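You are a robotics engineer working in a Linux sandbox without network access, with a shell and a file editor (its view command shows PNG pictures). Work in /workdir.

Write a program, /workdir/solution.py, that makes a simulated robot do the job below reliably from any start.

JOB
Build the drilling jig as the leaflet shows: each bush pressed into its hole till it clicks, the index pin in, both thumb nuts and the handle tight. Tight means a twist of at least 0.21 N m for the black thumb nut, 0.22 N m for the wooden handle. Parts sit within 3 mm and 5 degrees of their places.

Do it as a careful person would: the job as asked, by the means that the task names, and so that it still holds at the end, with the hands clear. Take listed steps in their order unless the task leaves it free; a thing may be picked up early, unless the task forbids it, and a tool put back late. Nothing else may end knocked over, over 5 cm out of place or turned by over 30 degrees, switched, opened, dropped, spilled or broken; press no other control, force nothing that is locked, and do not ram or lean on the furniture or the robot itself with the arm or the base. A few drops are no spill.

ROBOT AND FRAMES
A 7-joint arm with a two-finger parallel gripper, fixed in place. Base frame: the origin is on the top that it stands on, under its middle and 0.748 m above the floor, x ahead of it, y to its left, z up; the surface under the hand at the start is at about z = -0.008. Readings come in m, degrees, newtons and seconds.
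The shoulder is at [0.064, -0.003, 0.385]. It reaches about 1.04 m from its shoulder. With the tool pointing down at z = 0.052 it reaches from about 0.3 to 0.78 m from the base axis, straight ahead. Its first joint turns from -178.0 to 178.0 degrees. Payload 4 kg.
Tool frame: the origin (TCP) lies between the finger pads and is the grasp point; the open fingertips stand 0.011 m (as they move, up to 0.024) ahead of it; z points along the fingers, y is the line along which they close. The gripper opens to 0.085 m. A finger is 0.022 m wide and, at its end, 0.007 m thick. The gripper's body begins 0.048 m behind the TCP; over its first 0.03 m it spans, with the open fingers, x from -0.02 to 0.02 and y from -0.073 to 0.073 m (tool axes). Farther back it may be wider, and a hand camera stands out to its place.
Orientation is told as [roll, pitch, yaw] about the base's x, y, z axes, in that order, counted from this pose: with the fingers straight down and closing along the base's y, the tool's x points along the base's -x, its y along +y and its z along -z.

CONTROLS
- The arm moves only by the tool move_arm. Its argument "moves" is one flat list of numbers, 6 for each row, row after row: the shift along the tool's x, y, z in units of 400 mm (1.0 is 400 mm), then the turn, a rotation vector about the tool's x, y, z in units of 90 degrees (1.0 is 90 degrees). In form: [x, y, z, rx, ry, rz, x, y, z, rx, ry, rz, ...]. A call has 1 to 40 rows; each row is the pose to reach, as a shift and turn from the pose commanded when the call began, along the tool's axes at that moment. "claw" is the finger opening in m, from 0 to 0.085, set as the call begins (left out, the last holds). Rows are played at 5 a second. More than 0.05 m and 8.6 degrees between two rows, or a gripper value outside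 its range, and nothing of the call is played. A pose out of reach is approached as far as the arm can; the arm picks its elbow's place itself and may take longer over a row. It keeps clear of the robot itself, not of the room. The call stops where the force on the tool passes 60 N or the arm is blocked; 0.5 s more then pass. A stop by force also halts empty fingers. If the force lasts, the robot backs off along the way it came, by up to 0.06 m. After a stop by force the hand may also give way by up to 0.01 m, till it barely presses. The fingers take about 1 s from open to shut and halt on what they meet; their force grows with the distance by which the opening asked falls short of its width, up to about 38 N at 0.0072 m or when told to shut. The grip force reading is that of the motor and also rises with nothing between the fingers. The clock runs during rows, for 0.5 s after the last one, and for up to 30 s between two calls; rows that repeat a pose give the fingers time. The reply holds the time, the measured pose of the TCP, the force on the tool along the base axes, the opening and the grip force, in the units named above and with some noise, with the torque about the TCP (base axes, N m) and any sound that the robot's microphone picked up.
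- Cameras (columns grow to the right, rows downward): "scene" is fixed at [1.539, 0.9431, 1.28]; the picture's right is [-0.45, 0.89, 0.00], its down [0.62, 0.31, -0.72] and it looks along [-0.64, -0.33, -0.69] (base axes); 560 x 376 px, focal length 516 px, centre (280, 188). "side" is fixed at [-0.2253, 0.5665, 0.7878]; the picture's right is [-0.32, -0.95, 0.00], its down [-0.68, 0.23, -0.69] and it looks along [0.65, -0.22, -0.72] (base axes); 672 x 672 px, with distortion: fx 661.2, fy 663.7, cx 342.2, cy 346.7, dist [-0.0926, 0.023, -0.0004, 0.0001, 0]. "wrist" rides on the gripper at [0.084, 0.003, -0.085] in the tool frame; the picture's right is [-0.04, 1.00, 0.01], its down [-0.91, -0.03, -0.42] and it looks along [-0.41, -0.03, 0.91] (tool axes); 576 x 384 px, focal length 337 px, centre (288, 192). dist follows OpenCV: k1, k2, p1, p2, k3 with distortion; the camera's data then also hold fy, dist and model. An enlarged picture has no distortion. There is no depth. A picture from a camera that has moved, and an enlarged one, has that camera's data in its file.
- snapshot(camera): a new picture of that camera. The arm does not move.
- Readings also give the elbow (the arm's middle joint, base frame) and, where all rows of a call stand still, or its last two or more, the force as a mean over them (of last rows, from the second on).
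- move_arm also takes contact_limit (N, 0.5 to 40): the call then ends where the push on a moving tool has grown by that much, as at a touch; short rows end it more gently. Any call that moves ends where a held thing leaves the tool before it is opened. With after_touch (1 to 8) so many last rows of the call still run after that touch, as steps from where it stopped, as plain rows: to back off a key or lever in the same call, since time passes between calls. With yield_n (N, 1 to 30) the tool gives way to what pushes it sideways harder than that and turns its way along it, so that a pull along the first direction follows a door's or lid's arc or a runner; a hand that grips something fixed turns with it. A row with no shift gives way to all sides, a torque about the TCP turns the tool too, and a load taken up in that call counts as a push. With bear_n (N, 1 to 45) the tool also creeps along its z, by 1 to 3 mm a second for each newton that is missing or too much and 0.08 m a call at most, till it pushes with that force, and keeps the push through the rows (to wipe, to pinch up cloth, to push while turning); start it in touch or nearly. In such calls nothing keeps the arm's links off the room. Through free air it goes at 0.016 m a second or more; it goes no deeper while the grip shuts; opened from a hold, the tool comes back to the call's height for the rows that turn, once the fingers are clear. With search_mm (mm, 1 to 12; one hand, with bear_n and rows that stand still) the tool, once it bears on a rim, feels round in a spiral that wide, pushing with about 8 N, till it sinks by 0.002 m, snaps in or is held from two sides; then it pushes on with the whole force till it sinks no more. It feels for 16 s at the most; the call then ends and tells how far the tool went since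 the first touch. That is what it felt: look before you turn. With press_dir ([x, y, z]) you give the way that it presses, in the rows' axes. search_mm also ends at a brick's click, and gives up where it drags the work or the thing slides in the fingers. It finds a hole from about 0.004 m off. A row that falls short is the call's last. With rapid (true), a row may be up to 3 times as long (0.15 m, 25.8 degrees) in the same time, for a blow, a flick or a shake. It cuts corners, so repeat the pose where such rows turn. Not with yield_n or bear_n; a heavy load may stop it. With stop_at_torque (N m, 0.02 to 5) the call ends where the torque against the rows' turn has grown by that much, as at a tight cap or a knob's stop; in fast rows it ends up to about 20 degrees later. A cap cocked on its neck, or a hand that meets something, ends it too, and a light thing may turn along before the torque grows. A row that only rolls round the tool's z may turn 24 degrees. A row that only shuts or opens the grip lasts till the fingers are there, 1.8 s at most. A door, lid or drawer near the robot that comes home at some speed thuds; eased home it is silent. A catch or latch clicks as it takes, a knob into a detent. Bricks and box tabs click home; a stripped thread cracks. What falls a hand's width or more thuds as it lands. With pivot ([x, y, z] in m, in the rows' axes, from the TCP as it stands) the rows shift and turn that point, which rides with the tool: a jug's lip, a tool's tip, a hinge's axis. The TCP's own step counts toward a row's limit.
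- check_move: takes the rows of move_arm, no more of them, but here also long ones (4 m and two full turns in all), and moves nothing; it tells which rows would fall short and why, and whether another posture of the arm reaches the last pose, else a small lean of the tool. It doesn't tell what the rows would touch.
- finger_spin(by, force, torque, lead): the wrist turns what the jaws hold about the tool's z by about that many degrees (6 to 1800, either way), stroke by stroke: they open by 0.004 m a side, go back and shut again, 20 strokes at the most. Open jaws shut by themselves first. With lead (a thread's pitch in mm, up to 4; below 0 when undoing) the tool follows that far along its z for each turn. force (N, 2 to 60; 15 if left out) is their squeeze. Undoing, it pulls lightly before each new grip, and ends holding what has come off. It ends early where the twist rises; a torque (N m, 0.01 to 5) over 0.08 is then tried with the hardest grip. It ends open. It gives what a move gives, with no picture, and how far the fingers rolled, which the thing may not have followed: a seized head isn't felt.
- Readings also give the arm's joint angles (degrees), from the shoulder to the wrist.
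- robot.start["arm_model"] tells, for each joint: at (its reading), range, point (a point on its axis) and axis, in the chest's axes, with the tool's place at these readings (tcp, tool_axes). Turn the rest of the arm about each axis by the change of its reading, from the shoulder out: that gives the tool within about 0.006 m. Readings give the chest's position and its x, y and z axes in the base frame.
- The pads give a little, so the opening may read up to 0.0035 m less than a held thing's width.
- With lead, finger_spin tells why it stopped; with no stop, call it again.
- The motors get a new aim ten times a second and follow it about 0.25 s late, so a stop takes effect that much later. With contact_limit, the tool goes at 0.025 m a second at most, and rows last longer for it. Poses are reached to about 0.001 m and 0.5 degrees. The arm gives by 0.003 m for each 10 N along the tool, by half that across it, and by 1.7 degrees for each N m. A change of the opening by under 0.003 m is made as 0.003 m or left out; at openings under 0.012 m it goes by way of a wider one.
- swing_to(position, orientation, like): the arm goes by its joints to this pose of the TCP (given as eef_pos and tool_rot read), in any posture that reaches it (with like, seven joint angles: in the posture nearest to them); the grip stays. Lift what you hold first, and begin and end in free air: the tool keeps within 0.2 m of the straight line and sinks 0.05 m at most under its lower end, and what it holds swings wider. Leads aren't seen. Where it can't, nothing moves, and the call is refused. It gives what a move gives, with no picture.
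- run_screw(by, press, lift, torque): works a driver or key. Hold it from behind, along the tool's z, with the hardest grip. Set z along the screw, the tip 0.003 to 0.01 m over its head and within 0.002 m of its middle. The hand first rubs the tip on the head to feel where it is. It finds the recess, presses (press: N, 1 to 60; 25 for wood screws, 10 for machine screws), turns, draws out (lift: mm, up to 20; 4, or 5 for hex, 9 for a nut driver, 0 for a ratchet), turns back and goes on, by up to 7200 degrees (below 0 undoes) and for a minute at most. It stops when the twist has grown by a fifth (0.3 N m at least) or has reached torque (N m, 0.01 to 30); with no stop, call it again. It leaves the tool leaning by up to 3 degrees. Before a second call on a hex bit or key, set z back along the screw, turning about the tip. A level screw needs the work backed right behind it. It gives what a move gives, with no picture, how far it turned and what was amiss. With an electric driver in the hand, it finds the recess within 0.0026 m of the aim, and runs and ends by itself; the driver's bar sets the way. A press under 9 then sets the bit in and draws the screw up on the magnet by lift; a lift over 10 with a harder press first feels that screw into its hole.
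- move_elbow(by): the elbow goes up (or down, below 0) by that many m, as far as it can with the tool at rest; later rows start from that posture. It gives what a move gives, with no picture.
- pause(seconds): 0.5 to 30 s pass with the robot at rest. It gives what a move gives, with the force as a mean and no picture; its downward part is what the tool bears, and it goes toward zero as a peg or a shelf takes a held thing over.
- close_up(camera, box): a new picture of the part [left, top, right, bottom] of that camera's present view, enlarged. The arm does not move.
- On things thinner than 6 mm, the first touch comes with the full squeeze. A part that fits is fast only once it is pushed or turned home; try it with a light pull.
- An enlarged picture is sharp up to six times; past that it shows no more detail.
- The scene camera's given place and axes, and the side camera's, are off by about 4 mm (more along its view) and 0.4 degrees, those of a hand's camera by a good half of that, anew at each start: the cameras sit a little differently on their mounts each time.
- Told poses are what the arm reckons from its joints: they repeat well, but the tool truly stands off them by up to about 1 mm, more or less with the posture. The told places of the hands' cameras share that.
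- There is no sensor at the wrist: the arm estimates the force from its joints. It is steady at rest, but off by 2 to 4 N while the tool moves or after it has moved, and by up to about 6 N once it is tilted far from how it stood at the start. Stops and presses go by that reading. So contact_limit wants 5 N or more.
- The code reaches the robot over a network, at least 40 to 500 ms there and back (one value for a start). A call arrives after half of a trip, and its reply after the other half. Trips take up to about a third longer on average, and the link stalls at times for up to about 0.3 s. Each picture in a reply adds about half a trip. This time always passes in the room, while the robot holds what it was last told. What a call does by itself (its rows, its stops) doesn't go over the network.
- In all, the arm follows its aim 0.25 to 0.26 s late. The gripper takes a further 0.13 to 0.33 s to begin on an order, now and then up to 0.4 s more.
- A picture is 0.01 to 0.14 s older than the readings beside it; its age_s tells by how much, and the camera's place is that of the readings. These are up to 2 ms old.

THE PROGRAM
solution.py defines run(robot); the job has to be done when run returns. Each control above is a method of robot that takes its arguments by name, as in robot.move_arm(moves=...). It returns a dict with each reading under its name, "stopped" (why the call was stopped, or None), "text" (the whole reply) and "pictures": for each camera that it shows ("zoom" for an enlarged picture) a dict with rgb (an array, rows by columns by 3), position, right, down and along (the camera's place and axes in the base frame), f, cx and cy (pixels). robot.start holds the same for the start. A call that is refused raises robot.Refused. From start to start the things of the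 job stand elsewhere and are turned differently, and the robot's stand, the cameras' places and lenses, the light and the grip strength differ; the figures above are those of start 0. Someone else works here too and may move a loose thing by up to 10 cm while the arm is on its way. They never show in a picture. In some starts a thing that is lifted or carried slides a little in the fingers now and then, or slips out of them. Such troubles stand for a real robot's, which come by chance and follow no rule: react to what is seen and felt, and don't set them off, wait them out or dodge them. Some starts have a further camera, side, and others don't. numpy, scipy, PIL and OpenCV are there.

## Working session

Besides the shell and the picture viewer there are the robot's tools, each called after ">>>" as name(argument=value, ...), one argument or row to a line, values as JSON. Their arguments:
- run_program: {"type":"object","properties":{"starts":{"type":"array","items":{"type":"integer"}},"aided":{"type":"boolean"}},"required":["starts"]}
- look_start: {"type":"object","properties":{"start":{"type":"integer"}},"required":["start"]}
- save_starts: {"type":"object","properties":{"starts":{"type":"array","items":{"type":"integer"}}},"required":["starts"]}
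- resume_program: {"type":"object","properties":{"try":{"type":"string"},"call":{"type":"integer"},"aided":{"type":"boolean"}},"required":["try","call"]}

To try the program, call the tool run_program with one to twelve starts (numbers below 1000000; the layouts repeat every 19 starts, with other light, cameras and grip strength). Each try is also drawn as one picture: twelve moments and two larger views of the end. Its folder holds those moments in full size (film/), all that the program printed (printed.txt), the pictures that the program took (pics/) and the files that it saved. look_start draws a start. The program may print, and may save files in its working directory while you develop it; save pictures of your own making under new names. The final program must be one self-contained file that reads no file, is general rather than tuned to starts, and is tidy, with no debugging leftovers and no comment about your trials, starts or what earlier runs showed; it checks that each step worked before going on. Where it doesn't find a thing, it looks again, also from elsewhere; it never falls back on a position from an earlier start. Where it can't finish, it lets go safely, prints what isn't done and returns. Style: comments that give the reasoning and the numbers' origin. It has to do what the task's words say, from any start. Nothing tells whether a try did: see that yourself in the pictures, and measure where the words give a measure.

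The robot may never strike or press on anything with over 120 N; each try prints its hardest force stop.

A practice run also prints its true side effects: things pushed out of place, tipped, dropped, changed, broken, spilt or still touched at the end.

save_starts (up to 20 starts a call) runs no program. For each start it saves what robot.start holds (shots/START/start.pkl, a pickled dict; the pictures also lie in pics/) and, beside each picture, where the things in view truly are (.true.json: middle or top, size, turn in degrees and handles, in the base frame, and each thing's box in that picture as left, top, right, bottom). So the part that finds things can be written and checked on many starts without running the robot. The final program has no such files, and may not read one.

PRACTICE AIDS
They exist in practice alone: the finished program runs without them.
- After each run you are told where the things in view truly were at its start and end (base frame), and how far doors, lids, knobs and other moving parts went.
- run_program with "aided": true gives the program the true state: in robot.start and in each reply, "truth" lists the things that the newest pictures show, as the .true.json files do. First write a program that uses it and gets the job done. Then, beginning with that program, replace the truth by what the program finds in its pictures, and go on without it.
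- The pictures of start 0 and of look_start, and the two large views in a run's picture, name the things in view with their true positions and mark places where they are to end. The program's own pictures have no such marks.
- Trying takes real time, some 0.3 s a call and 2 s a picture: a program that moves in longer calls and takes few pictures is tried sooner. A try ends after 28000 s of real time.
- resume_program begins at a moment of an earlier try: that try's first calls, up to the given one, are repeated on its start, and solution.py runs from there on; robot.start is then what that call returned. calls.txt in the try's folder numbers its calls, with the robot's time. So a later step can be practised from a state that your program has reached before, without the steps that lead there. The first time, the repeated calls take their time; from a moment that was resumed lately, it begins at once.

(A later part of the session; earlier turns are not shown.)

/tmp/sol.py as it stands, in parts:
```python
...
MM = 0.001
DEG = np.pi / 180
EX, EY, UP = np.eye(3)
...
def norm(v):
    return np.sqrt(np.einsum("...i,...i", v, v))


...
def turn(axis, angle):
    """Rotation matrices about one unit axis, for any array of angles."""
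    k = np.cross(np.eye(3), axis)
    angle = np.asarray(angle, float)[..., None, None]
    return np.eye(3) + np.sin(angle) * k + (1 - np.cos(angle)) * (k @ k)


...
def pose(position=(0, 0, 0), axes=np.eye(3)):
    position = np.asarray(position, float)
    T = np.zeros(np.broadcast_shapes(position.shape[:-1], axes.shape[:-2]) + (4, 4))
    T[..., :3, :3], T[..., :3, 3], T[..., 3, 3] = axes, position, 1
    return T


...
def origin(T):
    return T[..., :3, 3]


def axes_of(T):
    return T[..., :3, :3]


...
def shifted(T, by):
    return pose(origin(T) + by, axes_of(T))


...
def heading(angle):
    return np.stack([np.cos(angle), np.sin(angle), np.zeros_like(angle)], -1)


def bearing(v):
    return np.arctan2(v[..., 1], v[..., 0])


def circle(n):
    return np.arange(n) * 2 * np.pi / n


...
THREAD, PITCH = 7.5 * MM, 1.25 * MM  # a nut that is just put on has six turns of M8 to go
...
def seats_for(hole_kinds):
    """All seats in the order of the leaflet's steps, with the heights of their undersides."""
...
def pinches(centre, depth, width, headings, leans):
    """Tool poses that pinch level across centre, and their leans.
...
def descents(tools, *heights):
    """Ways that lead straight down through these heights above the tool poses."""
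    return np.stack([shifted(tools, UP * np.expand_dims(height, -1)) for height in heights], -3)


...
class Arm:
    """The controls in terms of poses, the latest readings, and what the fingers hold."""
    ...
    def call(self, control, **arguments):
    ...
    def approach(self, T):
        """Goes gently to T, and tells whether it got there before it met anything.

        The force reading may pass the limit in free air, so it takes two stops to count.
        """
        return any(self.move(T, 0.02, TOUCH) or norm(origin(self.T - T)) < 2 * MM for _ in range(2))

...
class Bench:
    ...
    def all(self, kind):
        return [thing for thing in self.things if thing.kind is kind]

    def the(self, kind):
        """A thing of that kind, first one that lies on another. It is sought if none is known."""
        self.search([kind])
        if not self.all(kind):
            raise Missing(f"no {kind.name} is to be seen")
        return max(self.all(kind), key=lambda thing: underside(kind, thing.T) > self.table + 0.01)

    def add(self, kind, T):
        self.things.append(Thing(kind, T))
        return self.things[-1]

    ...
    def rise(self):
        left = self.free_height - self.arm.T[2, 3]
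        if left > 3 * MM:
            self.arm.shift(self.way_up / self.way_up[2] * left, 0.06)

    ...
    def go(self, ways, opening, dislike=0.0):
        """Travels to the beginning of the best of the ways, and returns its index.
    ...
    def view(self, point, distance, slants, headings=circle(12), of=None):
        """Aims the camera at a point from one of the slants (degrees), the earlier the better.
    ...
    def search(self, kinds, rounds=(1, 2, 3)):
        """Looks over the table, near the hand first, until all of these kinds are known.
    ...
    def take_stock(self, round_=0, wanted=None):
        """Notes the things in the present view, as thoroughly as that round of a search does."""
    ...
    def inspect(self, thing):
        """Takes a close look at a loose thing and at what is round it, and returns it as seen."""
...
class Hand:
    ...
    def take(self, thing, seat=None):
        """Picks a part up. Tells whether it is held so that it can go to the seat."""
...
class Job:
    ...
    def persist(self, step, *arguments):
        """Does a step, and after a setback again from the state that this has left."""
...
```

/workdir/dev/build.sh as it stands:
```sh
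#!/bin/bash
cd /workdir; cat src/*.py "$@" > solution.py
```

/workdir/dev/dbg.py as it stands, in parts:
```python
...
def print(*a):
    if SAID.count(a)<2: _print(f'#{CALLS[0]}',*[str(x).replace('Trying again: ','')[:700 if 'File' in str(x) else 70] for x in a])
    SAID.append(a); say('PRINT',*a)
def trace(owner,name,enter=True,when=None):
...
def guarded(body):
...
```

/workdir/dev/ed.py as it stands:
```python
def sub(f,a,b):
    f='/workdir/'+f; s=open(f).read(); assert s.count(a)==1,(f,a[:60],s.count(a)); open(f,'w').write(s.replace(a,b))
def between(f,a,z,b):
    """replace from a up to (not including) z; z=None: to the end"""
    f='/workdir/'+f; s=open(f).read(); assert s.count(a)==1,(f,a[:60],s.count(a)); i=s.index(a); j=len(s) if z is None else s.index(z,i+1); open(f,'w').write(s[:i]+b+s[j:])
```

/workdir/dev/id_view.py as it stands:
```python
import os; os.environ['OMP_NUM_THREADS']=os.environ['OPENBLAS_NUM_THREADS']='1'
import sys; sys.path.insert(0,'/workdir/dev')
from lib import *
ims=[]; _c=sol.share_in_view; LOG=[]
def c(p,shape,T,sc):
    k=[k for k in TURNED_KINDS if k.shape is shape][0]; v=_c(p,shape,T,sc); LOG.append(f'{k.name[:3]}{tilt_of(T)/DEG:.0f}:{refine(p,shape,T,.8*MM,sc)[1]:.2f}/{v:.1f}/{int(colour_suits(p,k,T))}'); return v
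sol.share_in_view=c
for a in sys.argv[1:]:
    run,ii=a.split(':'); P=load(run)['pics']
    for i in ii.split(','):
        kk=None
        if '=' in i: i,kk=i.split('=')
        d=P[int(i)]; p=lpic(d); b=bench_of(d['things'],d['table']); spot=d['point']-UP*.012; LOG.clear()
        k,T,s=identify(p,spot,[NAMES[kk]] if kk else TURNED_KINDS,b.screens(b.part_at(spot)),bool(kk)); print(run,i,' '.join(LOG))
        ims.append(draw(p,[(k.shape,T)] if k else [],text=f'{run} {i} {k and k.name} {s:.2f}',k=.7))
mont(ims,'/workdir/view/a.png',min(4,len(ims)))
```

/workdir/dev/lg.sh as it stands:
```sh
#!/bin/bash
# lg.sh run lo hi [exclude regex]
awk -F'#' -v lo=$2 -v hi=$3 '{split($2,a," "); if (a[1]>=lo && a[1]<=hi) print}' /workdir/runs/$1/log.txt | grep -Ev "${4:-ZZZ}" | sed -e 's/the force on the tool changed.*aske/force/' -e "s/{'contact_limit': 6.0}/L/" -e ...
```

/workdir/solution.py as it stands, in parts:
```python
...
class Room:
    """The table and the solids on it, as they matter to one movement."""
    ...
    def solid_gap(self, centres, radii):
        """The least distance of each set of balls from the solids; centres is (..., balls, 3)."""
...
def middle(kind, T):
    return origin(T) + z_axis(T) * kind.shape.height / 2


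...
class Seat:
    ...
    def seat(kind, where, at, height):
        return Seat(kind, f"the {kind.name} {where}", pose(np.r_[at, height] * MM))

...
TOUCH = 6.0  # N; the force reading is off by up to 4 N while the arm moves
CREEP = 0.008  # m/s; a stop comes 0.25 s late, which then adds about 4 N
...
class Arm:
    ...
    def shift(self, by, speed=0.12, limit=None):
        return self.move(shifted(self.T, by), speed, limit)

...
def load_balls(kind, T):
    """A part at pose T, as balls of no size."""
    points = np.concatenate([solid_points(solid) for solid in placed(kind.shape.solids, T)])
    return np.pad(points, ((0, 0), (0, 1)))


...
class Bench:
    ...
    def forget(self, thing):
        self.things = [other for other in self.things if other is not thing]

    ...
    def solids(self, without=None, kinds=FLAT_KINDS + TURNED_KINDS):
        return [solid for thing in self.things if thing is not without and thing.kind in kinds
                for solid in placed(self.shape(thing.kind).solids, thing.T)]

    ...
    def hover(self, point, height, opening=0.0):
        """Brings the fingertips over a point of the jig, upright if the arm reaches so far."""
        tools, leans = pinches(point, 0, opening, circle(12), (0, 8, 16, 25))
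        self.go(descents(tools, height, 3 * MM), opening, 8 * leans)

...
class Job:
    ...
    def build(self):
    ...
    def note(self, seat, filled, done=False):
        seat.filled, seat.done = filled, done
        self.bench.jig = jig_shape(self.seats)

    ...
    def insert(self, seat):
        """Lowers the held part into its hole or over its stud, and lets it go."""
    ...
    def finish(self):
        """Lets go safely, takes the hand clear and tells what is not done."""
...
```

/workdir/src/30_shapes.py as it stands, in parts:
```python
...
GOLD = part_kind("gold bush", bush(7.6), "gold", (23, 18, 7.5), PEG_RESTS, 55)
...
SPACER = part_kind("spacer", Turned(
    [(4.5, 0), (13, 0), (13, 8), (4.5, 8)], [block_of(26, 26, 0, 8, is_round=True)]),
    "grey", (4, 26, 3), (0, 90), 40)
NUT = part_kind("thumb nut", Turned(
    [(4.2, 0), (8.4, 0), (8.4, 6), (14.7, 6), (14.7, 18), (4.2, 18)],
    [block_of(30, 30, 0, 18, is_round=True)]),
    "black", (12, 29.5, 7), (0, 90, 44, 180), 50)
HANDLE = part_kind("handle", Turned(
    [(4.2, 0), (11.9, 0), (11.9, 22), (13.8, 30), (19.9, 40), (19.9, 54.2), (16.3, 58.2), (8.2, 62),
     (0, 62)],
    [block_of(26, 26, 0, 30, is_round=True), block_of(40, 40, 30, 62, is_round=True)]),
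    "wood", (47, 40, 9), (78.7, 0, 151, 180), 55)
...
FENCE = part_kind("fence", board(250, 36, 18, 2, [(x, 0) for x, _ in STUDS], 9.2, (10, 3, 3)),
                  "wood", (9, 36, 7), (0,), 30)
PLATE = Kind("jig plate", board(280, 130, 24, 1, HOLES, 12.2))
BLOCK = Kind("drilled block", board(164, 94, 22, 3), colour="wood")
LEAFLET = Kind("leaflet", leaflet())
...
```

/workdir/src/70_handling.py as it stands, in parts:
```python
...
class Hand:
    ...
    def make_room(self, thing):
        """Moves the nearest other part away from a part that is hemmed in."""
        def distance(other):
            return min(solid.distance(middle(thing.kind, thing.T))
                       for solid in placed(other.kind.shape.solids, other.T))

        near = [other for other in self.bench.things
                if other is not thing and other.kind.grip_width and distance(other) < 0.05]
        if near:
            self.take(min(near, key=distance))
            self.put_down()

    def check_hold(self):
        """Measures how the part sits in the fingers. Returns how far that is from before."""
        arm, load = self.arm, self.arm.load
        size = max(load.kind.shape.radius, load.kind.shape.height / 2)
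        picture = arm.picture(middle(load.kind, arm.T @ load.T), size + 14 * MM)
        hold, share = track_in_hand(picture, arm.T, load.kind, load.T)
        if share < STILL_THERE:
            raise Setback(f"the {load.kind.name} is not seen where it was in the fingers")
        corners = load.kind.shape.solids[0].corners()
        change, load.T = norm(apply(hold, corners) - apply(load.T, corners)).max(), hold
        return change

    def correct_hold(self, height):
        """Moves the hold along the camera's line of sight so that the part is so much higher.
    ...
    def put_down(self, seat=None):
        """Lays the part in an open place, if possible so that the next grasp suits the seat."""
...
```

>>> resume_program(
  try="019_start106",
  call=775,
  aided=true,
)

```text
start 106: the program ran to its end; ended at 2422 s after 102 calls; force stops 0; side effects: none; picture: runs/021_start106/film.png
truly, at the start (base frame, m): jig plate middle [0.138, -0.556, 0.03], turned 126.0 degrees; red index pin middle [-0.131, -0.365, 0.019], turned 149.0 degrees; beech fence middle [0.268, -0.339, 0.008], turned -38.0 degrees; aluminium spacer middle [0.222, -0.404, 0.003], turned -27.0 degrees; aluminium spacer middle [0.358, -0.652, 0.003], turned 59.0 degrees; gold drill bush middle [-0.081, -0.555, 0.008], turned -119.0 degrees; gold drill bush middle [0.058, -0.255, 0.008], turned -56.0 degrees; silver drill bush middle [0.096, -0.186, 0.008], turned -161.0 degrees; silver drill bush middle [-0.024, -0.163, 0.008], turned 11.0 degrees; silver drill bush middle [0.138, -0.312, 0.008], turned 166.0 degrees; silver drill bush middle [-0.134, -0.263, 0.008], turned 178.0 degrees; gold drill bush middle [0.044, -0.155, 0.008], turned -20.0 degrees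; black thumb nut middle [0.455, -0.523, 0.008], turned -72.0 degrees; black thumb nut middle [0.533, -0.604, 0.008], turned -124.0 degrees; wooden handle middle [0.28, -0.437, 0.017], turned -42.0 degrees; leaflet middle [0.329, -0.183, 0.132], turned -40.0 degrees
truly, at the end (base frame, m): jig plate middle [0.137, -0.556, 0.03], turned 125.0 degrees; red index pin middle [0.231, -0.627, 0.025], turned -157.0 degrees; beech fence middle [0.109, -0.576, 0.032], turned -54.0 degrees; aluminium spacer middle [0.158, -0.646, 0.045], turned -32.0 degrees; aluminium spacer middle [0.06, -0.507, 0.045], turned -32.0 degrees; gold drill bush middle [0.101, -0.444, 0.021], turned -160.0 degrees; gold drill bush middle [0.194, -0.574, 0.021], turned -162.0 degrees; silver drill bush middle [0.156, -0.522, 0.021], turned -148.0 degrees; silver drill bush middle [0.175, -0.548, 0.021], turned -173.0 degrees; silver drill bush middle [0.138, -0.496, 0.021], turned -157.0 degrees; silver drill bush middle [0.119, -0.47, 0.021], turned 154.0 degrees; gold drill bush middle [0.212, -0.6, 0.021], turned 0.0 degrees; black thumb nut middle [0.158, -0.645, 0.058], turned -119.0 degrees; black thumb nut middle [0.059, -0.507, 0.058], turned 172.0 degrees; wooden handle middle [0.109, -0.576, 0.072], turned -31.0 degrees; drilled block middle [-0.004, -0.317, 0.01], turned -39.0 degrees
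{'name': 'black thumb nut', 'centre': [0.158, -0.645, 0.058], 'size': [0.03, 0.03, 0.018], 'yaw': -109.0, 'tilt': 0, 'foot_top_z': [0.049, 0.067]}
thumb nut True -109.0
20 0.4 20.0 2  -103.0 
-20 0.15 0.0 2 o the torque asked for -101.0 
-20 0.22 -20.0 1  -81.0 
-20 0.3 -20.0 1  -61.0 
-20 0.38 -20.0 1  -41.0 
-20 0.5 -20.0 1  -18.0 
-40 0.8 -40.0 1  22.0 
90 0.05 90.0 3  -70.0 
40 0.1 22.0 2 o the torque asked for -99.0 
40 0.15 1.0 2 o the torque asked for -95.0 
40 0.22 11.0 2 o the torque asked for -105.0 
40 0.3 15.0 2 o the torque asked for -103.0 
40 0.4 20.0 2 o the torque asked for -109.0 
40 0.5 22.0 2 o the torque asked for -115.0 
40 0.7 40.0 1  -120.0 
handle True -32.0
20 0.4 20.0 2  -32.0 
-20 0.15 -1.0 2 o the torque asked for -30.0 
-20 0.22 0.0 2 o the torque asked for -30.0 
-20 0.3 0.0 2 o the torque asked for -30.0 
-20 0.38 -1.0 2 o the torque asked for -29.0 
-20 0.5 -1.0 2 o the torque asked for -28.0 
-40 0.8 -40.0 1  10.0 
90 0.05 22.0 2 o the torque asked for -20.0 
40 0.1 0.0 2 o the torque asked for -21.0 
40 0.15 0.0 2 o the torque asked for -23.0 
40 0.22 0.0 2 o the torque asked for -22.0 
40 0.3 2.0 2 o the torque asked for -23.0 
40 0.4 1.0 2 o the torque asked for -23.0 
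40 0.5 1.0 2 o the torque asked for -26.0 
40 0.7 40.0 2  -31.0
```

```bash
cd /workdir && cat > dev/t_torque.py <<'E'

def run(robot):
    arm=Arm(robot); b=Bench(arm); b.table=-0.001; b.table_felt=True; b.free_height=arm.T[2,3]
    b.add(LEAFLET,pose((0.329,-0.183,b.table),turn(UP,-40*DEG))@pose((0,-.0965,0)))
    for kind,at,undo in ((NUT,(.1585,-.645,.05),[60,67,75,82,100,140,190,215,705,712,720,728,735,742]),(HANDLE,(.1093,-.5758,.042),[60,75,140,215,712,728])):
        centre=np.array(at)+UP*(b.table+kind.grip_at)
        def yaw():
            tr=robot.snapshot(camera='wrist')['truth']; t=min([t for t in tr if kind.name in t['name']],key=lambda t:norm(np.array(t['centre'][:2])-at[:2]))
            return t['yaw']
        tools,_=pinches(centre,kind.grip_depth,kind.grip_width,circle(12),[0])
        tool=tools[b.go(descents(tools,70*MM,0),kind.grip_width+12*MM,5*np.abs(tools[:,:3,1]@heading(126*DEG)))]
        print(kind.name,arm.approach(tool),yaw())
        for by in undo:
            r=arm.call('finger_spin',by=-by,force=30,torque=1.0,lead=-1.25); out=[by,r['fingers rolled'],yaw(),'|']
            for k in range(4):
                arm.approach(pose(origin(tool)+UP*by/360*PITCH*(k==0),axes_of(arm.T)))
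                r=arm.call('finger_spin',by=720,force=15,torque=.4,lead=1.25); out+=[r['fingers rolled'],yaw(),'|']
                if arm.stopped: break
            print(*out,arm.stopped[-16:],arm.sounds)
            arm.approach(pose(origin(tool),axes_of(arm.T)))
    b.rise()
E
dev/build.sh dev/t_torque.py
```

```text
(no output)
```

>>> resume_program(
  try="019_start106",
  call=775,
  aided=true,
)

```text
start 106: the program ran to its end; ended at 3406 s after 145 calls; force stops 0; side effects: none; picture: runs/022_start106/film.png
truly, at the start (base frame, m): jig plate middle [0.138, -0.556, 0.03], turned 126.0 degrees; red index pin middle [-0.131, -0.365, 0.019], turned 149.0 degrees; beech fence middle [0.268, -0.339, 0.008], turned -38.0 degrees; aluminium spacer middle [0.222, -0.404, 0.003], turned -27.0 degrees; aluminium spacer middle [0.358, -0.652, 0.003], turned 59.0 degrees; gold drill bush middle [-0.081, -0.555, 0.008], turned -119.0 degrees; gold drill bush middle [0.058, -0.255, 0.008], turned -56.0 degrees; silver drill bush middle [0.096, -0.186, 0.008], turned -161.0 degrees; silver drill bush middle [-0.024, -0.163, 0.008], turned 11.0 degrees; silver drill bush middle [0.138, -0.312, 0.008], turned 166.0 degrees; silver drill bush middle [-0.134, -0.263, 0.008], turned 178.0 degrees; gold drill bush middle [0.044, -0.155, 0.008], turned -20.0 degrees; black thumb nut middle [0.455, -0.523, 0.008], turned -72.0 degrees; black thumb nut middle [0.533, -0.604, 0.008], turned -124.0 degrees; wooden handle middle [0.28, -0.437, 0.017], turned -42.0 degrees; leaflet middle [0.329, -0.183, 0.132], turned -40.0 degrees
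truly, at the end (base frame, m): jig plate middle [0.137, -0.556, 0.03], turned 126.0 degrees; red index pin middle [0.231, -0.627, 0.025], turned -157.0 degrees; beech fence middle [0.109, -0.576, 0.032], turned -54.0 degrees; aluminium spacer middle [0.159, -0.646, 0.045], turned -32.0 degrees; aluminium spacer middle [0.06, -0.507, 0.045], turned -32.0 degrees; gold drill bush middle [0.101, -0.444, 0.021], turned -160.0 degrees; gold drill bush middle [0.194, -0.574, 0.021], turned -162.0 degrees; silver drill bush middle [0.156, -0.522, 0.021], turned -147.0 degrees; silver drill bush middle [0.175, -0.548, 0.021], turned -173.0 degrees; silver drill bush middle [0.138, -0.496, 0.021], turned -156.0 degrees; silver drill bush middle [0.119, -0.47, 0.021], turned 154.0 degrees; gold drill bush middle [0.212, -0.6, 0.021], turned 0.0 degrees; black thumb nut middle [0.158, -0.645, 0.058], turned -110.0 degrees; black thumb nut middle [0.059, -0.507, 0.058], turned 173.0 degrees; wooden handle middle [0.109, -0.576, 0.072], turned -26.0 degrees; drilled block middle [-0.004, -0.317, 0.01], turned -39.0 degrees
thumb nut True -109.0
60 -60.0 -66.0 | 52.0 -111.0 | torque asked for 
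67 -67.0 -44.0 | 69.0 -119.0 | torque asked for 
75 -75.0 -44.0 | 70.0 -127.0 | torque asked for 
82 -82.0 -46.0 | 69.0 -125.0 | torque asked for 
100 -100.0 -26.0 | 69.0 -113.0 | torque asked for 
140 -140.0 28.0 | 152.0 -112.0 | torque asked for 
190 -190.0 78.0 | 186.0 -113.0 | torque asked for 
215 -215.0 102.0 | 186.0 -109.0 | torque asked for 
705 -705.0 -124.0 | 695.0 -111.0 | torque asked for 
712 -712.0 -118.0 | 695.0 -112.0 | torque asked for 
720 -720.0 -112.0 | 682.0 -111.0 | torque asked for 
728 -728.0 -102.0 | 720.0 -101.0 | 1.0 -109.0 | torque asked for 
735 -735.0 -94.0 | 720.0 -94.0 | 11.0 -114.0 | torque asked for 
742 -742.0 -90.0 | 720.0 -90.0 | 11.0 -110.0 | torque asked for 
handle True -31.0
60 -60.0 27.0 | 42.0 -25.0 | torque asked for 
75 -75.0 51.0 | 72.0 -27.0 | torque asked for 
140 -140.0 113.0 | 119.0 -24.0 | torque asked for 
215 -215.0 -169.0 | 214.0 -28.0 | torque asked for 
712 -712.0 -36.0 | 682.0 -23.0 | torque asked for 
728 -728.0 -15.0 | 720.0 -15.0 | 11.0 -26.0 | torque asked for
```

```bash
cd /workdir && dev/build.sh dev/dbg.py dev/t_job.py; dev/lg.sh 019_start105 195 262 '   \. (move_arm)|ROUTE|track pic\?|None, None|propped.*0\.[0-6][0-9]*\) \[|all, -\) = .*0\.[0-5][0-9]*\) \[|Flat|Asse' | head -50; dev/lg.sh 019_start108 322 350 '   \. (move_arm)|ROUTE|track pic\?|None, None|propped.*0\.[0-6][0-9]*\) \[|all, -\) = .*0\.[0-5][0-9]*\) \[|Flat|Asse' | head -20
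```

```text
 354.0 #195 track pic52 Turn d [-1.17 -0.32 0.31] -0.02 share 0.98
 363.6 #201 PRINT Trying again: the silver bush slipped out of the fingers.
 363.6 #201 assemble(the silver bush in hole 4)
 363.6 #201 view([516.9 -5.5 -3.8], 0.42, (20, 30, 10, -15))
 368.8 #205 identify(pic54, [503.7 -10. -3.8], all, -) = (silver bush, [488.5 -16.3 5.2] t90.0 y23.3, 0.9841) [2.1s]
 368.8 #208 identify(pic57, [545.6 98.7 20.1], all, -) = (spacer, [557.6 100.6 33.2] t90.0 y135.7, 0.6133) [2.7s]
 368.8 #209 identify(pic58, [526. 76.3 20.1], all, -) = (spacer, [536.2 90.6 33.2] t90.0 y-45.9, 0.6188) [3.2s]
 368.8 #214 take(<silver bush [151.8 5.6 5.2] t90.0 y-75.0>, the silver bush in hole 4)
 368.8 #214 inspect(<silver bush [151.8 5.6 5.2] t90.0 y-75.0>)
 368.8 #214 view([155.5 -7.9 5.2], 0.22, (30, 20, 40, 10, -15, 50, -30), of=<silver bush [151.8 5.6 5.2] t90.0 y-75.0>)
 417.3 #218 identify(pic64, [155.5 -7.9 -3.7], all, -) = (spacer, [151.2 -11.3 9.3] t90.0 y13.6, 0.6353) [2.4s]
 417.3 #220 identify(pic66, [155.5 -9. -3.8], all, -) = (silver bush, [148.4 4.4 5.2] t90.0 y-72.7, 0.6535) [2.2s]
 417.3 #220 PRINT Trying again: the silver bush is not where it was.
 417.3 #220 assemble(the silver bush in hole 4)
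 417.3 #220 view([221.1 -45.9 -3.8], 0.42, (20, 30, 10, -15))
 436.1 #225 identify(pic68, [158.1 -9.4 -3.8], all, -) = (silver bush, [151.6 6.1 5.2] t90.0 y-75.1, 0.9681) [1.5s]
 436.1 #234 take(<silver bush [ 540.7 -111.5 5.2] t90.0 y146.7>, the silver bush in hole 4)
 436.1 #234 inspect(<silver bush [ 540.7 -111.5 5.2] t90.0 y146.7>)
 436.1 #234 view([ 529. -103.8 5.2], 0.22, (30, 20, 40, 10, -15, 50, -30), of=<silver bush [ 540.7 -111.5 5.2] t90.0 y146.7>)
 468.1 #236 identify(pic78, [ 529. -103.8 -3.8], all, -) = (silver bush, [ 540.5 -111.6 5.2] t90.0 y146.6, 0.9597) [1.7s]
 468.1 #237 = <silver bush [ 540.5 -111.6 5.2] t90.0 y146.6> [2.3s]
 468.1 #237 plan(<silver bush [ 540.5 -111.6 5.2] t90.0 y146.6>, the silver bush in hole 4) = grasp 11.5 lean 45 o42 w18 hold [10.6 -0. 35.2] t135.0 y180.0 [0.3s]
 482.6 #243 track pic80 Turn d [-4.07 -2.56 0. ] -6.39 share 0.29
 482.6 #243 PRINT Trying again: the silver bush is not where it was.
 482.6 #243 assemble(the silver bush in hole 4)
 482.6 #243 view([513.5 -93.5 -3.8], 0.42, (20, 30, 10, -15))
 495.6 #250 identify(pic82, [451.3 -92.8 -3.8], all, -) = (silver bush, [448.1 -77.9 2.1] t79.4 y-93.8, 0.9909) [1.8s]
 495.6 #253 identify(pic85, [391.2 125.6 20.3], (silver bush), -, propped=True) = (silver bush, [366.8 122.5 45.9] t133.5 y-44.6, 0.7075) [3.0s]
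 495.6 #256 take(<silver bush [ 400.5 -204.6 5.2] t90.0 y103.5>, the silver bush in hole 4)
 495.6 #256 inspect(<silver bush [ 400.5 -204.6 5.2] t90.0 y103.5>)
 495.6 #256 view([ 397.3 -191. 5.2], 0.22, (30, 20, 40, 10, -15, 50, -30), of=<silver bush [ 400.5 -204.6 5.2] t90.0 y103.5>)
 524.1 #258 identify(pic89, [ 397.3 -191. -3.7], all, -) = (silver bush, [ 400.2 -203.6 5.2] t90.0 y103.5, 0.9115) [3.0s]
 524.1 #259 = <silver bush [ 400.2 -203.6 5.2] t90.0 y103.5> [3.5s]
 524.1 #259 plan(<silver bush [ 400.2 -203.6 5.2] t90.0 y103.5>, the silver bush in hole 4) = grasp 12.5 lean 45 o30 w18 hold [10.6 -0. 35.2] t135.0 y-180.0 [0.3s]
 688.7 #322 = 0.0013 [0.6s]
 688.7 #322 press(the silver bush in hole 6)
 694.5 #326 . pause {'seconds': 0.5} [530.3 169.9 55. ] F [-3.6, -0.8, 17.0] Tz 0.02 w 0.0 
 698.0 #328 = 0.0001 [0.0s]
 698.0 #328 assemble(the silver bush in hole 7)
 698.0 #328 take(<silver bush [ 399.8 -139.7 3.9] t90.0 y45.6>, the silver bush in hole 7)
 698.0 #328 inspect(<silver bush [ 399.8 -139.7 3.9] t90.0 y45.6>)
 698.0 #328 view([ 409.6 -129.7 3.9], 0.22, (30, 20, 40, 10, -15, 50, -30), of=<silver bush [ 399.8 -139.7 3.9] t90.0 y45.6>)
 705.5 #332 identify(pic74, [ 409.6 -129.7 -5.1], all, -) = (silver bush, [ 401.2 -139.7 4. ] t90.0 y45.6, 0.8728) [2.5s]
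 705.5 #333 = <silver bush [ 401.2 -139.7 4. ] t90.0 y45.6> [3.1s]
 705.5 #333 plan(<silver bush [ 401.2 -139.7 4. ] t90.0 y45.6>, the silver bush in hole 7) = grasp 11.5 lean 45 o30 w18 hold [-10.6 -0. 35.2] t135.0 y-0.0 [0.3s]
 716.7 #337 track pic76 Turn d [4.09 5.71 0.02] -1.96 share 0.29
 716.7 #337 PRINT Trying again: the silver bush is not where it was.
 716.7 #337 assemble(the silver bush in hole 7)
 716.7 #337 view([ 424.1 -116.3 -5.2], 0.42, (20, 30, 10, -15))
 725.9 #342 identify(pic78, [ 395.2 -195.8 -5.2], all, -) = (silver bush, [ 387.9 -207.2 3.8] t90.0 y62.6, 0.9592) [1.6s]
```

```bash
cd /workdir && python3 dev/id_view.py 019_start105:64,66,68 && python3 - <<'E'
import re,glob,numpy as np,collections
# shares of the inspections that followed take()
S=collections.defaultdict(list); H=collections.defaultdict(list); C=collections.defaultdict(list)
for f in sorted(glob.glob('/workdir/runs/01[79]*/log.txt')):
    L=open(f).read().split('\n'); kind=None; st=0
    for l in L:
        m=re.search(r' take\(<([a-z ]+) \[',l)
        if m: kind=m[1]; st=1
        m=re.search(r'identify\((pic\d+).*, ([\d.]+)\) \[',l)
        if m and st==1: S[kind].append((float(m[2]),f.split('/')[3],m[1])); st=2
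        m=re.search(r'track (pic\d+) Turn.*share ([\d.]+)',l)
        if m: C[kind].append((float(m[2]),f.split('/')[3],m[1]))
        m=re.search(r'track_in_hand (pic\d+).*share ([\d.]+)',l)
        if m: H[kind].append((float(m[2]),f.split('/')[3],m[1]))
for n,D in (('inspect',S),('lastlook',C),('hold',H)):
    for k,v in D.items(): v.sort(); print(n,k,len(v),np.round(np.percentile([x[0] for x in v],[5,50]),2),[(round(a,2),b[-5:],c) for a,b,c in v[:3]])
E
```

```text
019_start105 64 spa90:0.69/1.0/1 spa90:0.69/1.0/1 sil79:0.54/1.0/1 sil79:0.48/1.0/1 sil90:0.69/1.0/1 sil90:0.50/1.0/1 sil90:0.48/1.0/1 sil79:0.50/1.0/1
019_start105 66 spa90:0.56/1.0/1 spa90:0.56/1.0/1 sil79:0.48/1.0/1 sil90:0.92/1.0/1 sil79:0.48/1.0/1 sil90:0.50/1.0/1 sil79:0.51/1.0/1 sil90:0.45/1.0/1
019_start105 68 sil90:0.97/1.0/1 sil79:0.66/1.0/1 spa90:0.51/1.0/1 spa90:0.51/1.0/1 sil79:0.53/1.0/1 sil90:0.45/1.0/1 sil79:0.39/1.0/1 sil79:0.42/1.0/1
inspect gold bush 98 [0.95 0.98] [(0.79, 'tart8', 'pic42'), (0.93, 'tart4', 'pic55'), (0.94, 'tart9', 'pic49')]
inspect silver bush 133 [0.86 0.96] [(0.64, 'rt105', 'pic64'), (0.71, 'tart8', 'pic92'), (0.73, 'rt106', 'pic88')]
inspect index pin 22 [0.98 1.  ] [(0.97, 'rt109', 'pic118'), (0.98, 'art18', 'pic110'), (0.98, 'rt103', 'pic84')]
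inspect fence 9 [0.   0.52] [(0.0, 'tart8', 'pic135'), (0.0, 'rt102', 'pic115'), (0.44, 'rt101', 'pic123')]
inspect spacer 45 [0.91 0.96] [(0.9, 'rt107', 'pic142'), (0.9, 'rt109', 'pic139'), (0.91, 'rt100', 'pic108')]
inspect thumb nut 45 [0.97 0.98] [(0.96, 'art15', 'pic154'), (0.96, 'rt110', 'pic136'), (0.97, 'rt100', 'pic124')]
inspect handle 34 [0.94 0.99] [(0.6, 'rt110', 'pic157'), (0.93, 'rt104', 'pic166'), (0.94, 'tart9', 'pic153')]
lastlook gold bush 98 [0.95 0.99] [(0.46, 'art15', 'pic44'), (0.68, 'tart8', 'pic45'), (0.93, 'art15', 'pic68')]
lastlook silver bush 130 [0.85 0.97] [(0.29, 'rt105', 'pic80'), (0.29, 'rt108', 'pic76'), (0.66, 'tart0', 'pic73')]
lastlook index pin 22 [0.98 1.  ] [(0.98, 'rt103', 'pic86'), (0.98, 'rt109', 'pic120'), (0.98, 'rt111', 'pic102')]
lastlook spacer 45 [0.93 0.97] [(0.16, 'art21', 'pic170'), (0.89, 'rt100', 'pic103'), (0.93, 'art18', 'pic126')]
lastlook thumb nut 44 [0.96 0.98] [(0.94, 'art15', 'pic165'), (0.94, 'tart4', 'pic143'), (0.96, 'art16', 'pic124')]
lastlook handle 34 [0.87 0.95] [(0.86, 'tart9', 'pic158'), (0.86, 'rt101', 'pic168'), (0.88, 'tart9', 'pic155')]
hold gold bush 155 [0.88 0.97] [(0.8, 'tart8', 'pic46'), (0.83, 'tart8', 'pic47'), (0.84, 'tart8', 'pic59')]
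hold silver bush 198 [0.85 0.96] [(0.67, 'rt108', 'pic71'), (0.7, 'rt108', 'pic93'), (0.71, 'rt106', 'pic91')]
hold index pin 53 [0.86 0.95] [(0.85, 'rt100', 'pic91'), (0.85, 'rt101', 'pic115'), (0.86, 'rt107', 'pic123')]
hold fence 44 [0.85 0.97] [(0.81, 'art15', 'pic136'), (0.85, 'tart0', 'pic124'), (0.85, 'rt107', 'pic131')]
hold spacer 88 [0.93 0.97] [(0.87, 'rt107', 'pic145'), (0.89, 'rt100', 'pic104'), (0.91, 'tart8', 'pic152')]
hold thumb nut 88 [0.87 0.95] [(0.84, 'tart4', 'pic144'), (0.84, 'tart4', 'pic145'), (0.86, 'art15', 'pic166')]
hold handle 44 [0.79 0.88] [(0.73, 'rt110', 'pic163'), (0.77, 'rt110', 'pic164'), (0.79, 'art18', 'pic160')]
```

View /workdir/view/a.png

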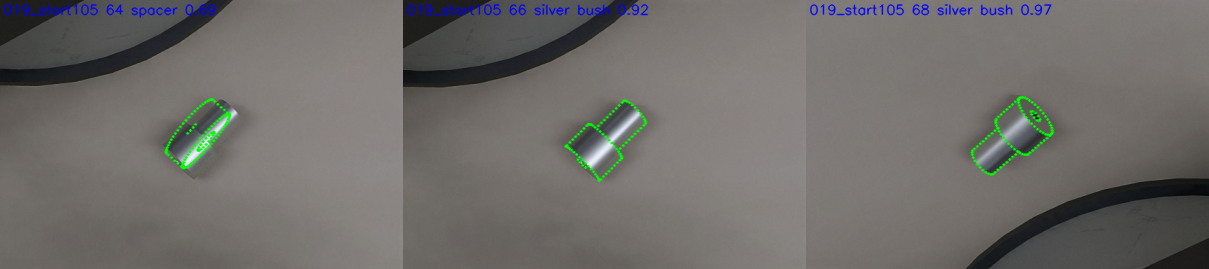

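```bash
cd /workdir && cat dev/t_fence.py; grep -n "PRINT" runs/018_start11/log.txt | tail -16 | cut -c1-150
```

```text
def fence_test(robot):
    job=Job(robot); b=job.bench; arm=job.arm; hand=job.hand
    job.persist(b.calibrate); b.search([LEAFLET,PLATE]); job.persist(b.feel_table)
    job.seats=seats_for(job.persist(b.read_leaflet)); b.search([s.kind for s in job.seats]+[BLOCK],rounds=[0])
    seat=job.seats[8]
    try:
        for name,X in (('across edge',pose((.02,-.1,.06),turn(UP,1.3))),('on studs',pose((.03,.02,.085),turn(UP,.25))),('on plate',pose((.0,-.02,.075),turn(UP,.1))),('side',None)):
            job.persist(job.fetch,seat); hand.check_hold()
            if X is None:
                P=[pose(START[0]*[1,1,0]+UP*(b.table+.022),turn(UP,START[1]+f)@turn(EX,s*1.25)) for s in(-1,1) for f in(0,np.pi)]
                P=[shifted(p,UP*h) for h in (0,.01,.02,.03,.05) for p in P]
            else: P=[b.the(PLATE).T@X@pose(axes=turn(UP,f)) for f in (0,np.pi)]
            try:
                b.go((np.array(P)@inverse(arm.load.T))[:,None],.06,np.arange(len(P))*2.); arm.load=None; arm.set_opening(.06); b.free_height+=.05; print('dropped',name)
            except Setback as e: print('skip',name,e)
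        job.persist(job.assemble,seat)
    except (Setback,Missing) as e: print('gave up',e)
    print('done',seat.done)
START=[]
_tk=Hand.take
def _take(self,thing,seat=None):
    if not START: START[:]=[origin(thing.T).copy(),bearing(thing.T[:,0])]
    return _tk(self,thing,seat)
Hand.take=_take
run=guarded(fence_test)
302:  548.4 #302  PRINT Trying again: TEST drop silver bush at [ 98.8 -84.1 104.7].
463:  731.5 #400  PRINT Trying again: the silver bush slipped out of the fingers.
537:  800.8 #431  PRINT Trying again: TEST drop silver bush at [171.9 -21.5 123.1].
698: 1055.8 #569  PRINT Trying again: TEST drop silver bush at [ 82.7 -33.4  93.8].
854: 1308.7 #703  PRINT Trying again: TEST drop fence at [ 45.  -82.3 101.8].
883: 1350.5 #727  PRINT Trying again: the fence slipped out of the fingers.
900: 1362.9 #734  PRINT Trying again: the hand cannot get at the fence.
913: 1366.6 #737  PRINT Trying again: the hand cannot get at the fence.
926: 1371.8 #740  PRINT Trying again: the hand cannot get at the fence.
939: 1376.9 #743  PRINT Trying again: the hand cannot get at the fence.
952: 1381.9 #746  PRINT Trying again: the hand cannot get at the fence.
965: 1385.8 #749  PRINT Trying again: the hand cannot get at the fence.
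978: 1390.9 #752  PRINT Trying again: the hand cannot get at the fence.
991: 1394.6 #755  PRINT Giving up: the hand cannot get at the fence.
992: 1398.7 #756  PRINT Not done: the fence on the studs, the spacer on the left stud, the spacer on the right stud, the thumb nut on the left stud, t
1004: 1398.7 #756  PRINT real 1611 cpu 350 pics 208
```

```bash
cd /workdir && python3 - <<'E'
import sys; sys.path.insert(0,'dev')
from ed import *
sub('src/70_handling.py','''            self.take(min(near, key=distance))
            self.put_down()
''','''            self.take(min(near, key=distance))
            self.put_down()
        else:
            self.draw_out(thing)

    def draw_out(self, thing):
        """Slides a part away from a wall under the fingertips, which grip better than the table."""
        arm, bench = self.arm, self.bench
        body, ways = load_balls(thing.kind, thing.T)[:, :3], heading(circle(24)) * 30 * MM
        gaps = Room(bench.table, bench.solids(thing)).solid_gap(body + ways[:, None], 0)
        bench.hover(np.r_[middle(thing.kind, thing.T)[:2], body[:, 2].max()], 30 * MM)
        bench.forget(thing)
        if not arm.shift(-UP * 36 * MM, CREEP, TOUCH):
            arm.shift(-UP * 3 * MM, CREEP)  # about 6 N
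            arm.shift(ways[gaps.argmax()], 0.02, 3 * TOUCH)
''')
E
cat > dev/t_resume.py <<'E'

def resumed(robot):
    job=Job(robot); b=job.bench; _as=Job.assemble
    def asm(self,seat):
        if self.seats.index(seat)<DONE: seat.fast=True; return self.note(seat,True,True)
        if self.seats.index(seat)<UNTIL: _as(self,seat)
    Job.assemble=asm
    _s=Bench.search
    Bench.search=lambda self,kinds,rounds=(1,2,3):_s(self,kinds[DONE:] if len(kinds)>10 else kinds,rounds)
    try: job.build()
    except (Setback,Missing) as e: print('gave up',e)
    job.finish()
trace(Hand,'draw_out')
run=guarded(resumed)
E
dev/build.sh dev/dbg.py dev/t_job.py dev/t_resume.py; echo "DONE,UNTIL=8,9" >> solution.py
```

```text
(no output)
```

>>> resume_program(
  try="018_start11",
  call=734,
)

```text
start 11: the program ran to its end; ended at 1541 s after 93 calls; force stops 0; side effects: none; picture: runs/023_start11/film.png
truly, at the start (base frame, m): jig plate middle [0.138, -0.556, 0.03], turned 126.0 degrees; red index pin middle [-0.131, -0.365, 0.019], turned 149.0 degrees; beech fence middle [0.268, -0.339, 0.008], turned -38.0 degrees; aluminium spacer middle [0.222, -0.404, 0.003], turned -27.0 degrees; aluminium spacer middle [0.358, -0.652, 0.003], turned 59.0 degrees; gold drill bush middle [-0.081, -0.555, 0.008], turned -119.0 degrees; gold drill bush middle [0.058, -0.255, 0.008], turned -56.0 degrees; silver drill bush middle [0.096, -0.186, 0.008], turned -161.0 degrees; silver drill bush middle [-0.024, -0.163, 0.008], turned 11.0 degrees; silver drill bush middle [0.138, -0.312, 0.008], turned 166.0 degrees; silver drill bush middle [-0.134, -0.263, 0.008], turned 178.0 degrees; gold drill bush middle [0.044, -0.155, 0.008], turned -20.0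 degrees; black thumb nut middle [0.455, -0.523, 0.008], turned -72.0 degrees; black thumb nut middle [0.533, -0.604, 0.008], turned -124.0 degrees; wooden handle middle [0.28, -0.437, 0.017], turned -42.0 degrees; leaflet middle [0.329, -0.183, 0.132], turned -40.0 degrees
truly, at the end (base frame, m): jig plate middle [0.138, -0.556, 0.03], turned 126.0 degrees; red index pin middle [0.231, -0.626, 0.025], turned -156.0 degrees; beech fence middle [0.109, -0.577, 0.032], turned -55.0 degrees; aluminium spacer middle [0.226, -0.4, 0.003], turned -26.0 degrees; aluminium spacer middle [0.358, -0.652, 0.003], turned 59.0 degrees; gold drill bush middle [0.101, -0.444, 0.021], turned -156.0 degrees; gold drill bush middle [0.194, -0.575, 0.021], turned -163.0 degrees; silver drill bush middle [0.175, -0.548, 0.021], turned -161.0 degrees; silver drill bush middle [0.184, -0.466, 0.008], turned -74.0 degrees; silver drill bush middle [0.139, -0.497, 0.023], turned 0.0 degrees; silver drill bush middle [0.157, -0.522, 0.021], turned -156.0 degrees; gold drill bush middle [0.213, -0.601, 0.021], turned -43.0 degrees; black thumb nut middle [0.455, -0.523, 0.008], turned -72.0 degrees; black thumb nut middle [0.533, -0.604, 0.008], turned -124.0 degrees; wooden handle middle [0.272, -0.451, 0.017], turned -73.0 degrees; drilled block middle [-0.004, -0.317, 0.01], turned -39.0 degrees
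#93 Not done: the spacer on the left stud, the spacer on the right stud, t
#93 real 138 cpu 35 pics 31
```

```bash
cd /workdir && dev/lg.sh 023_start11 30 95 'ROUTE|track pic|None, None|identify|view' | head -30
```

```text
 1430.4 #38 assemble(the fence on the studs)
 1430.4 #38 take(<fence [ 204.6 -435.5 -3.5] t0.0 y-61.8>, the fence on the studs)
 1430.4 #38 inspect(<fence [ 204.6 -435.5 -3.5] t0.0 y-61.8>)
 1444.2 #43 = <fence [ 205.7 -435.4 -2.7] t0.0 y-61.3> [4.1s]
 1444.2 #43 plan(<fence [ 205.7 -435.4 -2.7] t0.0 y-61.3>, the fence on the studs) = grasp 36.8 lean 35 o48 w36 hold [-10. 0. 26.1] t145.0 y0.0 [0.1s]
 1467.8 #54 . move_arm L [ 201.2 -429.4 24.3] F [3.1, 0.7, -0.6] Tz -0.09 w 0.0484 
 1471.3 #56 = False [4.5s]
 1471.3 #56 put_down(the fence on the studs)
 1471.3 #56 plan(<fence [ 366.4 -506.8 -2.2] t0.0 y30.0>, the fence on the studs) = grasp 3.0 lean 5 o60 w36 hold [-0.8 0. 25.8] t175.0 y-0.0 [0.1s]
 1485.5 #61 . move_arm L [ 359.8 -510.6 32.7] F [1.6, 0.9, -0.9] Tz 0.15 w 0.0359 
 1488.2 #62 . move_arm L [ 360.1 -511.2 24.1] F [3.1, 2.0, -1.0] Tz 0.28 w 0.0359 stopped in row 10: the force on the tool changed by as much as was ask 
 1489.4 #63 take(<fence [ 366.4 -506.8 -2.2] t0.0 y30.0>, the fence on the studs)
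 1489.4 #63 inspect(<fence [ 366.4 -506.8 -2.2] t0.0 y30.0>)
 1494.6 #68 = <fence [ 366.7 -508.3 -2.8] t0.0 y30.4> [1.5s]
 1494.6 #68 plan(<fence [ 366.7 -508.3 -2.8] t0.0 y30.4>, the fence on the studs) = grasp 2.8 lean 5 o60 w36 hold [-0.8 0. 25.8] t175.0 y0.0 [0.1s]
 1506.4 #75 . move_arm L [ 364.1 -508.5 22.7] F [1.1, -0.6, 1.8] Tz 0.09 w 0.0601 
 1510.0 #77 = True [1.9s]
 1510.0 #77 insert(the fence on the studs)
 1510.0 #78 track_in_hand pic27 ndar d [-0.01 0.1 -0.14] [-0. 0.01 0.05] share 1.00
 1515.4 #81 track_in_hand pic28 ndar d [ 0.24 -0.03 -0.29] [-0. 0.02 0.02] share 1.00
 1523.7 #84 . move_arm L [ 107.8 -575.5 47.2] F [1.5, 0.6, 0.5] Tz 0.14 w 0.0359 
 1523.7 #84 LETGO fence along,across,up [-0.27 0.6 0.23] cam slant 25 F [-0.38 -1.57]
 1525.0 #85 feel(the fence on the studs)
 1537.9 #91 . move_arm L [ 108.5 -576.1 64.5] F [0.1, -0.3, 0.1] Tz 0.29 w 0.014 stopped in row 31: the force on the tool changed by as much as was ask 
 1537.9 #91 = 0.0003375 [0.6s]
 1540.6 #93 PRINT Not done: the spacer on the left stud, the spacer on the right stud, the thumb nut on the left stud, the thumb nut on the right stud, the handle on the middle stud.
 1540.6 #93 camera error [-3.06 -1.54 1.22] [-0. -0.01 -0.06] table -2.162385532948542
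 1540.6 #93 leaflet [ 267.8 -257.5 132.2] [ 267.8 -257.5 -0.9] t0.0 y-40.1
 1540.6 #93 jig plate [ 136.8 -555.8 9.4] [ 136.8 -555.8 -2.6] t0.0 y125.4
 1540.6 #93 drilled block [ -3.7 -316. 8.5] [ -3.7 -316. -2.5] t0.0 y-39.5
```

```bash
cd /workdir && cat > dev/t_wall.py <<'E'

def wall_test(robot):
    job=Job(robot); b=job.bench; arm=job.arm; hand=job.hand
    job.persist(b.calibrate); b.search([LEAFLET,PLATE]); job.persist(b.feel_table)
    job.seats=seats_for(job.persist(b.read_leaflet)); b.search([s.kind for s in job.seats]+[BLOCK],rounds=[0])
    seat=job.seats[8]
    f=b.inspect(b.the(FENCE)); P=b.the(PLATE).T
    n=P[:3,1]*np.sign(P[:3,1]@origin(f.T-P)); gap=n@origin(f.T-P)-.065-.018
    at=middle(FENCE,f.T)+n*.034; at[2]=b.table+.006
    tools,_=pinches(at,0,0,bearing(n)+np.array([-90,90])*DEG,[0])
    t=tools[b.go(descents(tools,.05,0),0)]; arm.approach(t); arm.shift(-n*(gap+.009),.01,8); b.rise()
    print('gap was',gap); f.T=shifted(f.T,-n*gap)
    try:
        job.persist(job.assemble,seat)
        for k in (SPACER,GOLD,NUT,HANDLE):
            th=b.inspect(min(b.all(k),key=lambda t:norm(origin(t.T-P)))); hand.draw_out(th); m=middle(k,th.T)
            b.view(m,.3,(20,30,10)); b.take_stock(); print(k.name,min(norm(middle(k,t.T)-m) for t in b.all(k)))
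    except (Setback,Missing) as e: print('gave up',e)
    print('done',seat.done)
trace(Hand,'draw_out')
run=guarded(wall_test)
E
dev/build.sh dev/dbg.py dev/t_job.py dev/t_wall.py
```

```text
(no output)
```

>>> run_program(
  starts=[101],
  aided=true,
)

```text
start 101: the program ran to its end; ended at 378 s after 173 calls; force stops 0; side effects: none; picture: runs/024_start101/film.png
truly, at the start (base frame, m): jig plate middle [0.495, 0.086, 0.023], turned 42.0 degrees; red index pin middle [0.199, -0.008, 0.012], turned -150.0 degrees; beech fence middle [0.462, 0.21, 0.001], turned 42.0 degrees; aluminium spacer middle [0.79, 0.218, -0.004], turned 128.0 degrees; aluminium spacer middle [0.687, 0.153, -0.004], turned 31.0 degrees; gold drill bush middle [0.594, -0.185, 0.001], turned -112.0 degrees; gold drill bush middle [0.203, -0.232, 0.001], turned 158.0 degrees; silver drill bush middle [0.3, -0.021, 0.001], turned -83.0 degrees; silver drill bush middle [0.424, -0.298, 0.001], turned -7.0 degrees; silver drill bush middle [0.59, -0.06, 0.001], turned 72.0 degrees; silver drill bush middle [0.327, 0.124, 0.001], turned -7.0 degrees; gold drill bush middle [0.284, -0.252, 0.001], turned -174.0 degrees; black thumb nut middle [0.577, 0.01, 0.001], turned 80.0 degrees; black thumb nut middle [0.638, -0.035, 0.001], turned 27.0 degrees; wooden handle middle [0.72, 0.347, 0.01], turned -29.0 degrees; drilled block middle [0.353, -0.13, 0.003], turned 47.0 degrees
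truly, at the end (base frame, m): jig plate middle [0.496, 0.085, 0.023], turned 42.0 degrees; red index pin middle [0.199, -0.008, 0.012], turned -150.0 degrees; beech fence middle [0.474, 0.111, 0.025], turned 42.0 degrees; aluminium spacer middle [0.79, 0.218, -0.004], turned 128.0 degrees; aluminium spacer middle [0.716, 0.153, -0.004], turned 31.0 degrees; gold drill bush middle [0.607, -0.183, 0.001], turned -10.0 degrees; gold drill bush middle [0.203, -0.232, 0.001], turned 158.0 degrees; silver drill bush middle [0.3, -0.021, 0.001], turned -83.0 degrees; silver drill bush middle [0.424, -0.298, 0.001], turned -7.0 degrees; silver drill bush middle [0.59, -0.06, 0.001], turned 72.0 degrees; silver drill bush middle [0.327, 0.124, 0.001], turned -7.0 degrees; gold drill bush middle [0.284, -0.252, 0.001], turned -174.0 degrees; black thumb nut middle [0.604, 0.024, 0.001], turned 79.0 degrees; black thumb nut middle [0.638, -0.035, 0.001], turned 27.0 degrees; wooden handle middle [0.724, 0.353, 0.01], turned 29.0 degrees
#71 gap was 0.031163946809041044
#80 the hand cannot get at the fence.
#132 spacer 0.028491512283939792
#145 gold bush 0.012279497151952635
#159 thumb nut 0.029678346606589693
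#173 handle 0.00647783793921133
#173 done True
#173 real 303 cpu 101 pics 74
```

```bash
cd /workdir && python3 - <<'E'
import re,glob,numpy as np
for f in sorted(glob.glob('/workdir/runs/0[12]*/log.txt')):
    L=open(f).read().split('\n'); last=None; tg=None
    for i,l in enumerate(L):
        m=re.match(r' *([\d.]+) #(\d+) +\. (\w+) (\{.*?\}) \[([^\]]*)\].* w ([\d.]+) ?(.*)',l)
        if m and 'contact_limit' in m[4] and 'left the tool' not in l and 'no longer' not in l: g=(float(m[1]),np.array(m[5].split(),float))
        if m: last=m
        if 'PRINT' in l and 'slipped' in l:
            p=np.array(last[5].split(),float)
            print(f.split('/')[3][:13],l.split('the ')[1][:7],last[3][:5],'dt %.0f'%(float(last[1])-g[0]),'xy %.0f dz %.0f'%(np.linalg.norm((p-g[1])[:2]),p[2]-g[1][2]),end=' | ')
E
```

```text
012_start1 gold bu swing dt 8 xy 19 dz 161 | 012_start1 silver  swing dt 9 xy 102 dz 125 | 013_start0 silver  swing dt 14 xy 43 dz 44 | 013_start1 silver  swing dt 6 xy 1 dz 101 | 013_start1 silver  move_ dt 3 xy 0 dz 45 | 014_start1 silver  move_ dt 4 xy 1 dz 45 | 014_start11 spacer  swing dt 5 xy 1 dz 85 | 014_start2 gold bu swing dt 6 xy 1 dz 125 | 014_start5 gold bu move_ dt 4 xy 0 dz 45 | 014_start7 gold bu swing dt 5 xy 1 dz 85 | 014_start7 gold bu swing dt 7 xy 33 dz 112 | 014_start7 gold bu move_ dt 3 xy 0 dz 45 | 014_start7 silver  swing dt 11 xy 191 dz 119 | 017_start0 silver  swing dt 6 xy 1 dz 123 | 017_start17 silver  swing dt 6 xy 3 dz 113 | 017_start21 silver  move_ dt 3 xy 0 dz 47 | 017_start21 silver  swing dt 11 xy 168 dz 110 | 017_start8 gold bu swing dt 11 xy 110 dz 96 | 017_start8 handle  swing dt 6 xy 1 dz 124 | 018_start11 silver  swing dt 6 xy 168 dz 85 | 018_start11 fence s swing dt 8 xy 110 dz 94 | 018_start17 gold bu swing dt 15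 xy 249 dz 150 | 018_start17 gold bu move_ dt 4 xy 1 dz 43 | 018_start17 gold bu move_ dt 4 xy 0 dz 46 | 018_start17 silver  move_ dt 3 xy 0 dz 44 | 018_start17 fence s move_ dt 4 xy 0 dz 47 | 018_start5 gold bu swing dt 13 xy 195 dz 76 | 018_start5 silver  swing dt 6 xy 1 dz 120 | 018_start8 silver  move_ dt 3 xy 1 dz 45 | 019_start105 silver  move_ dt 3 xy 1 dz 45 | 019_start107 silver  swing dt 7 xy 59 dz 80 | 019_start109 gold bu move_ dt 3 xy 1 dz 45 | 019_start109 gold bu move_ dt 4 xy 0 dz 46 | 019_start110 handle  swing dt 6 xy 1 dz 86 | 
```

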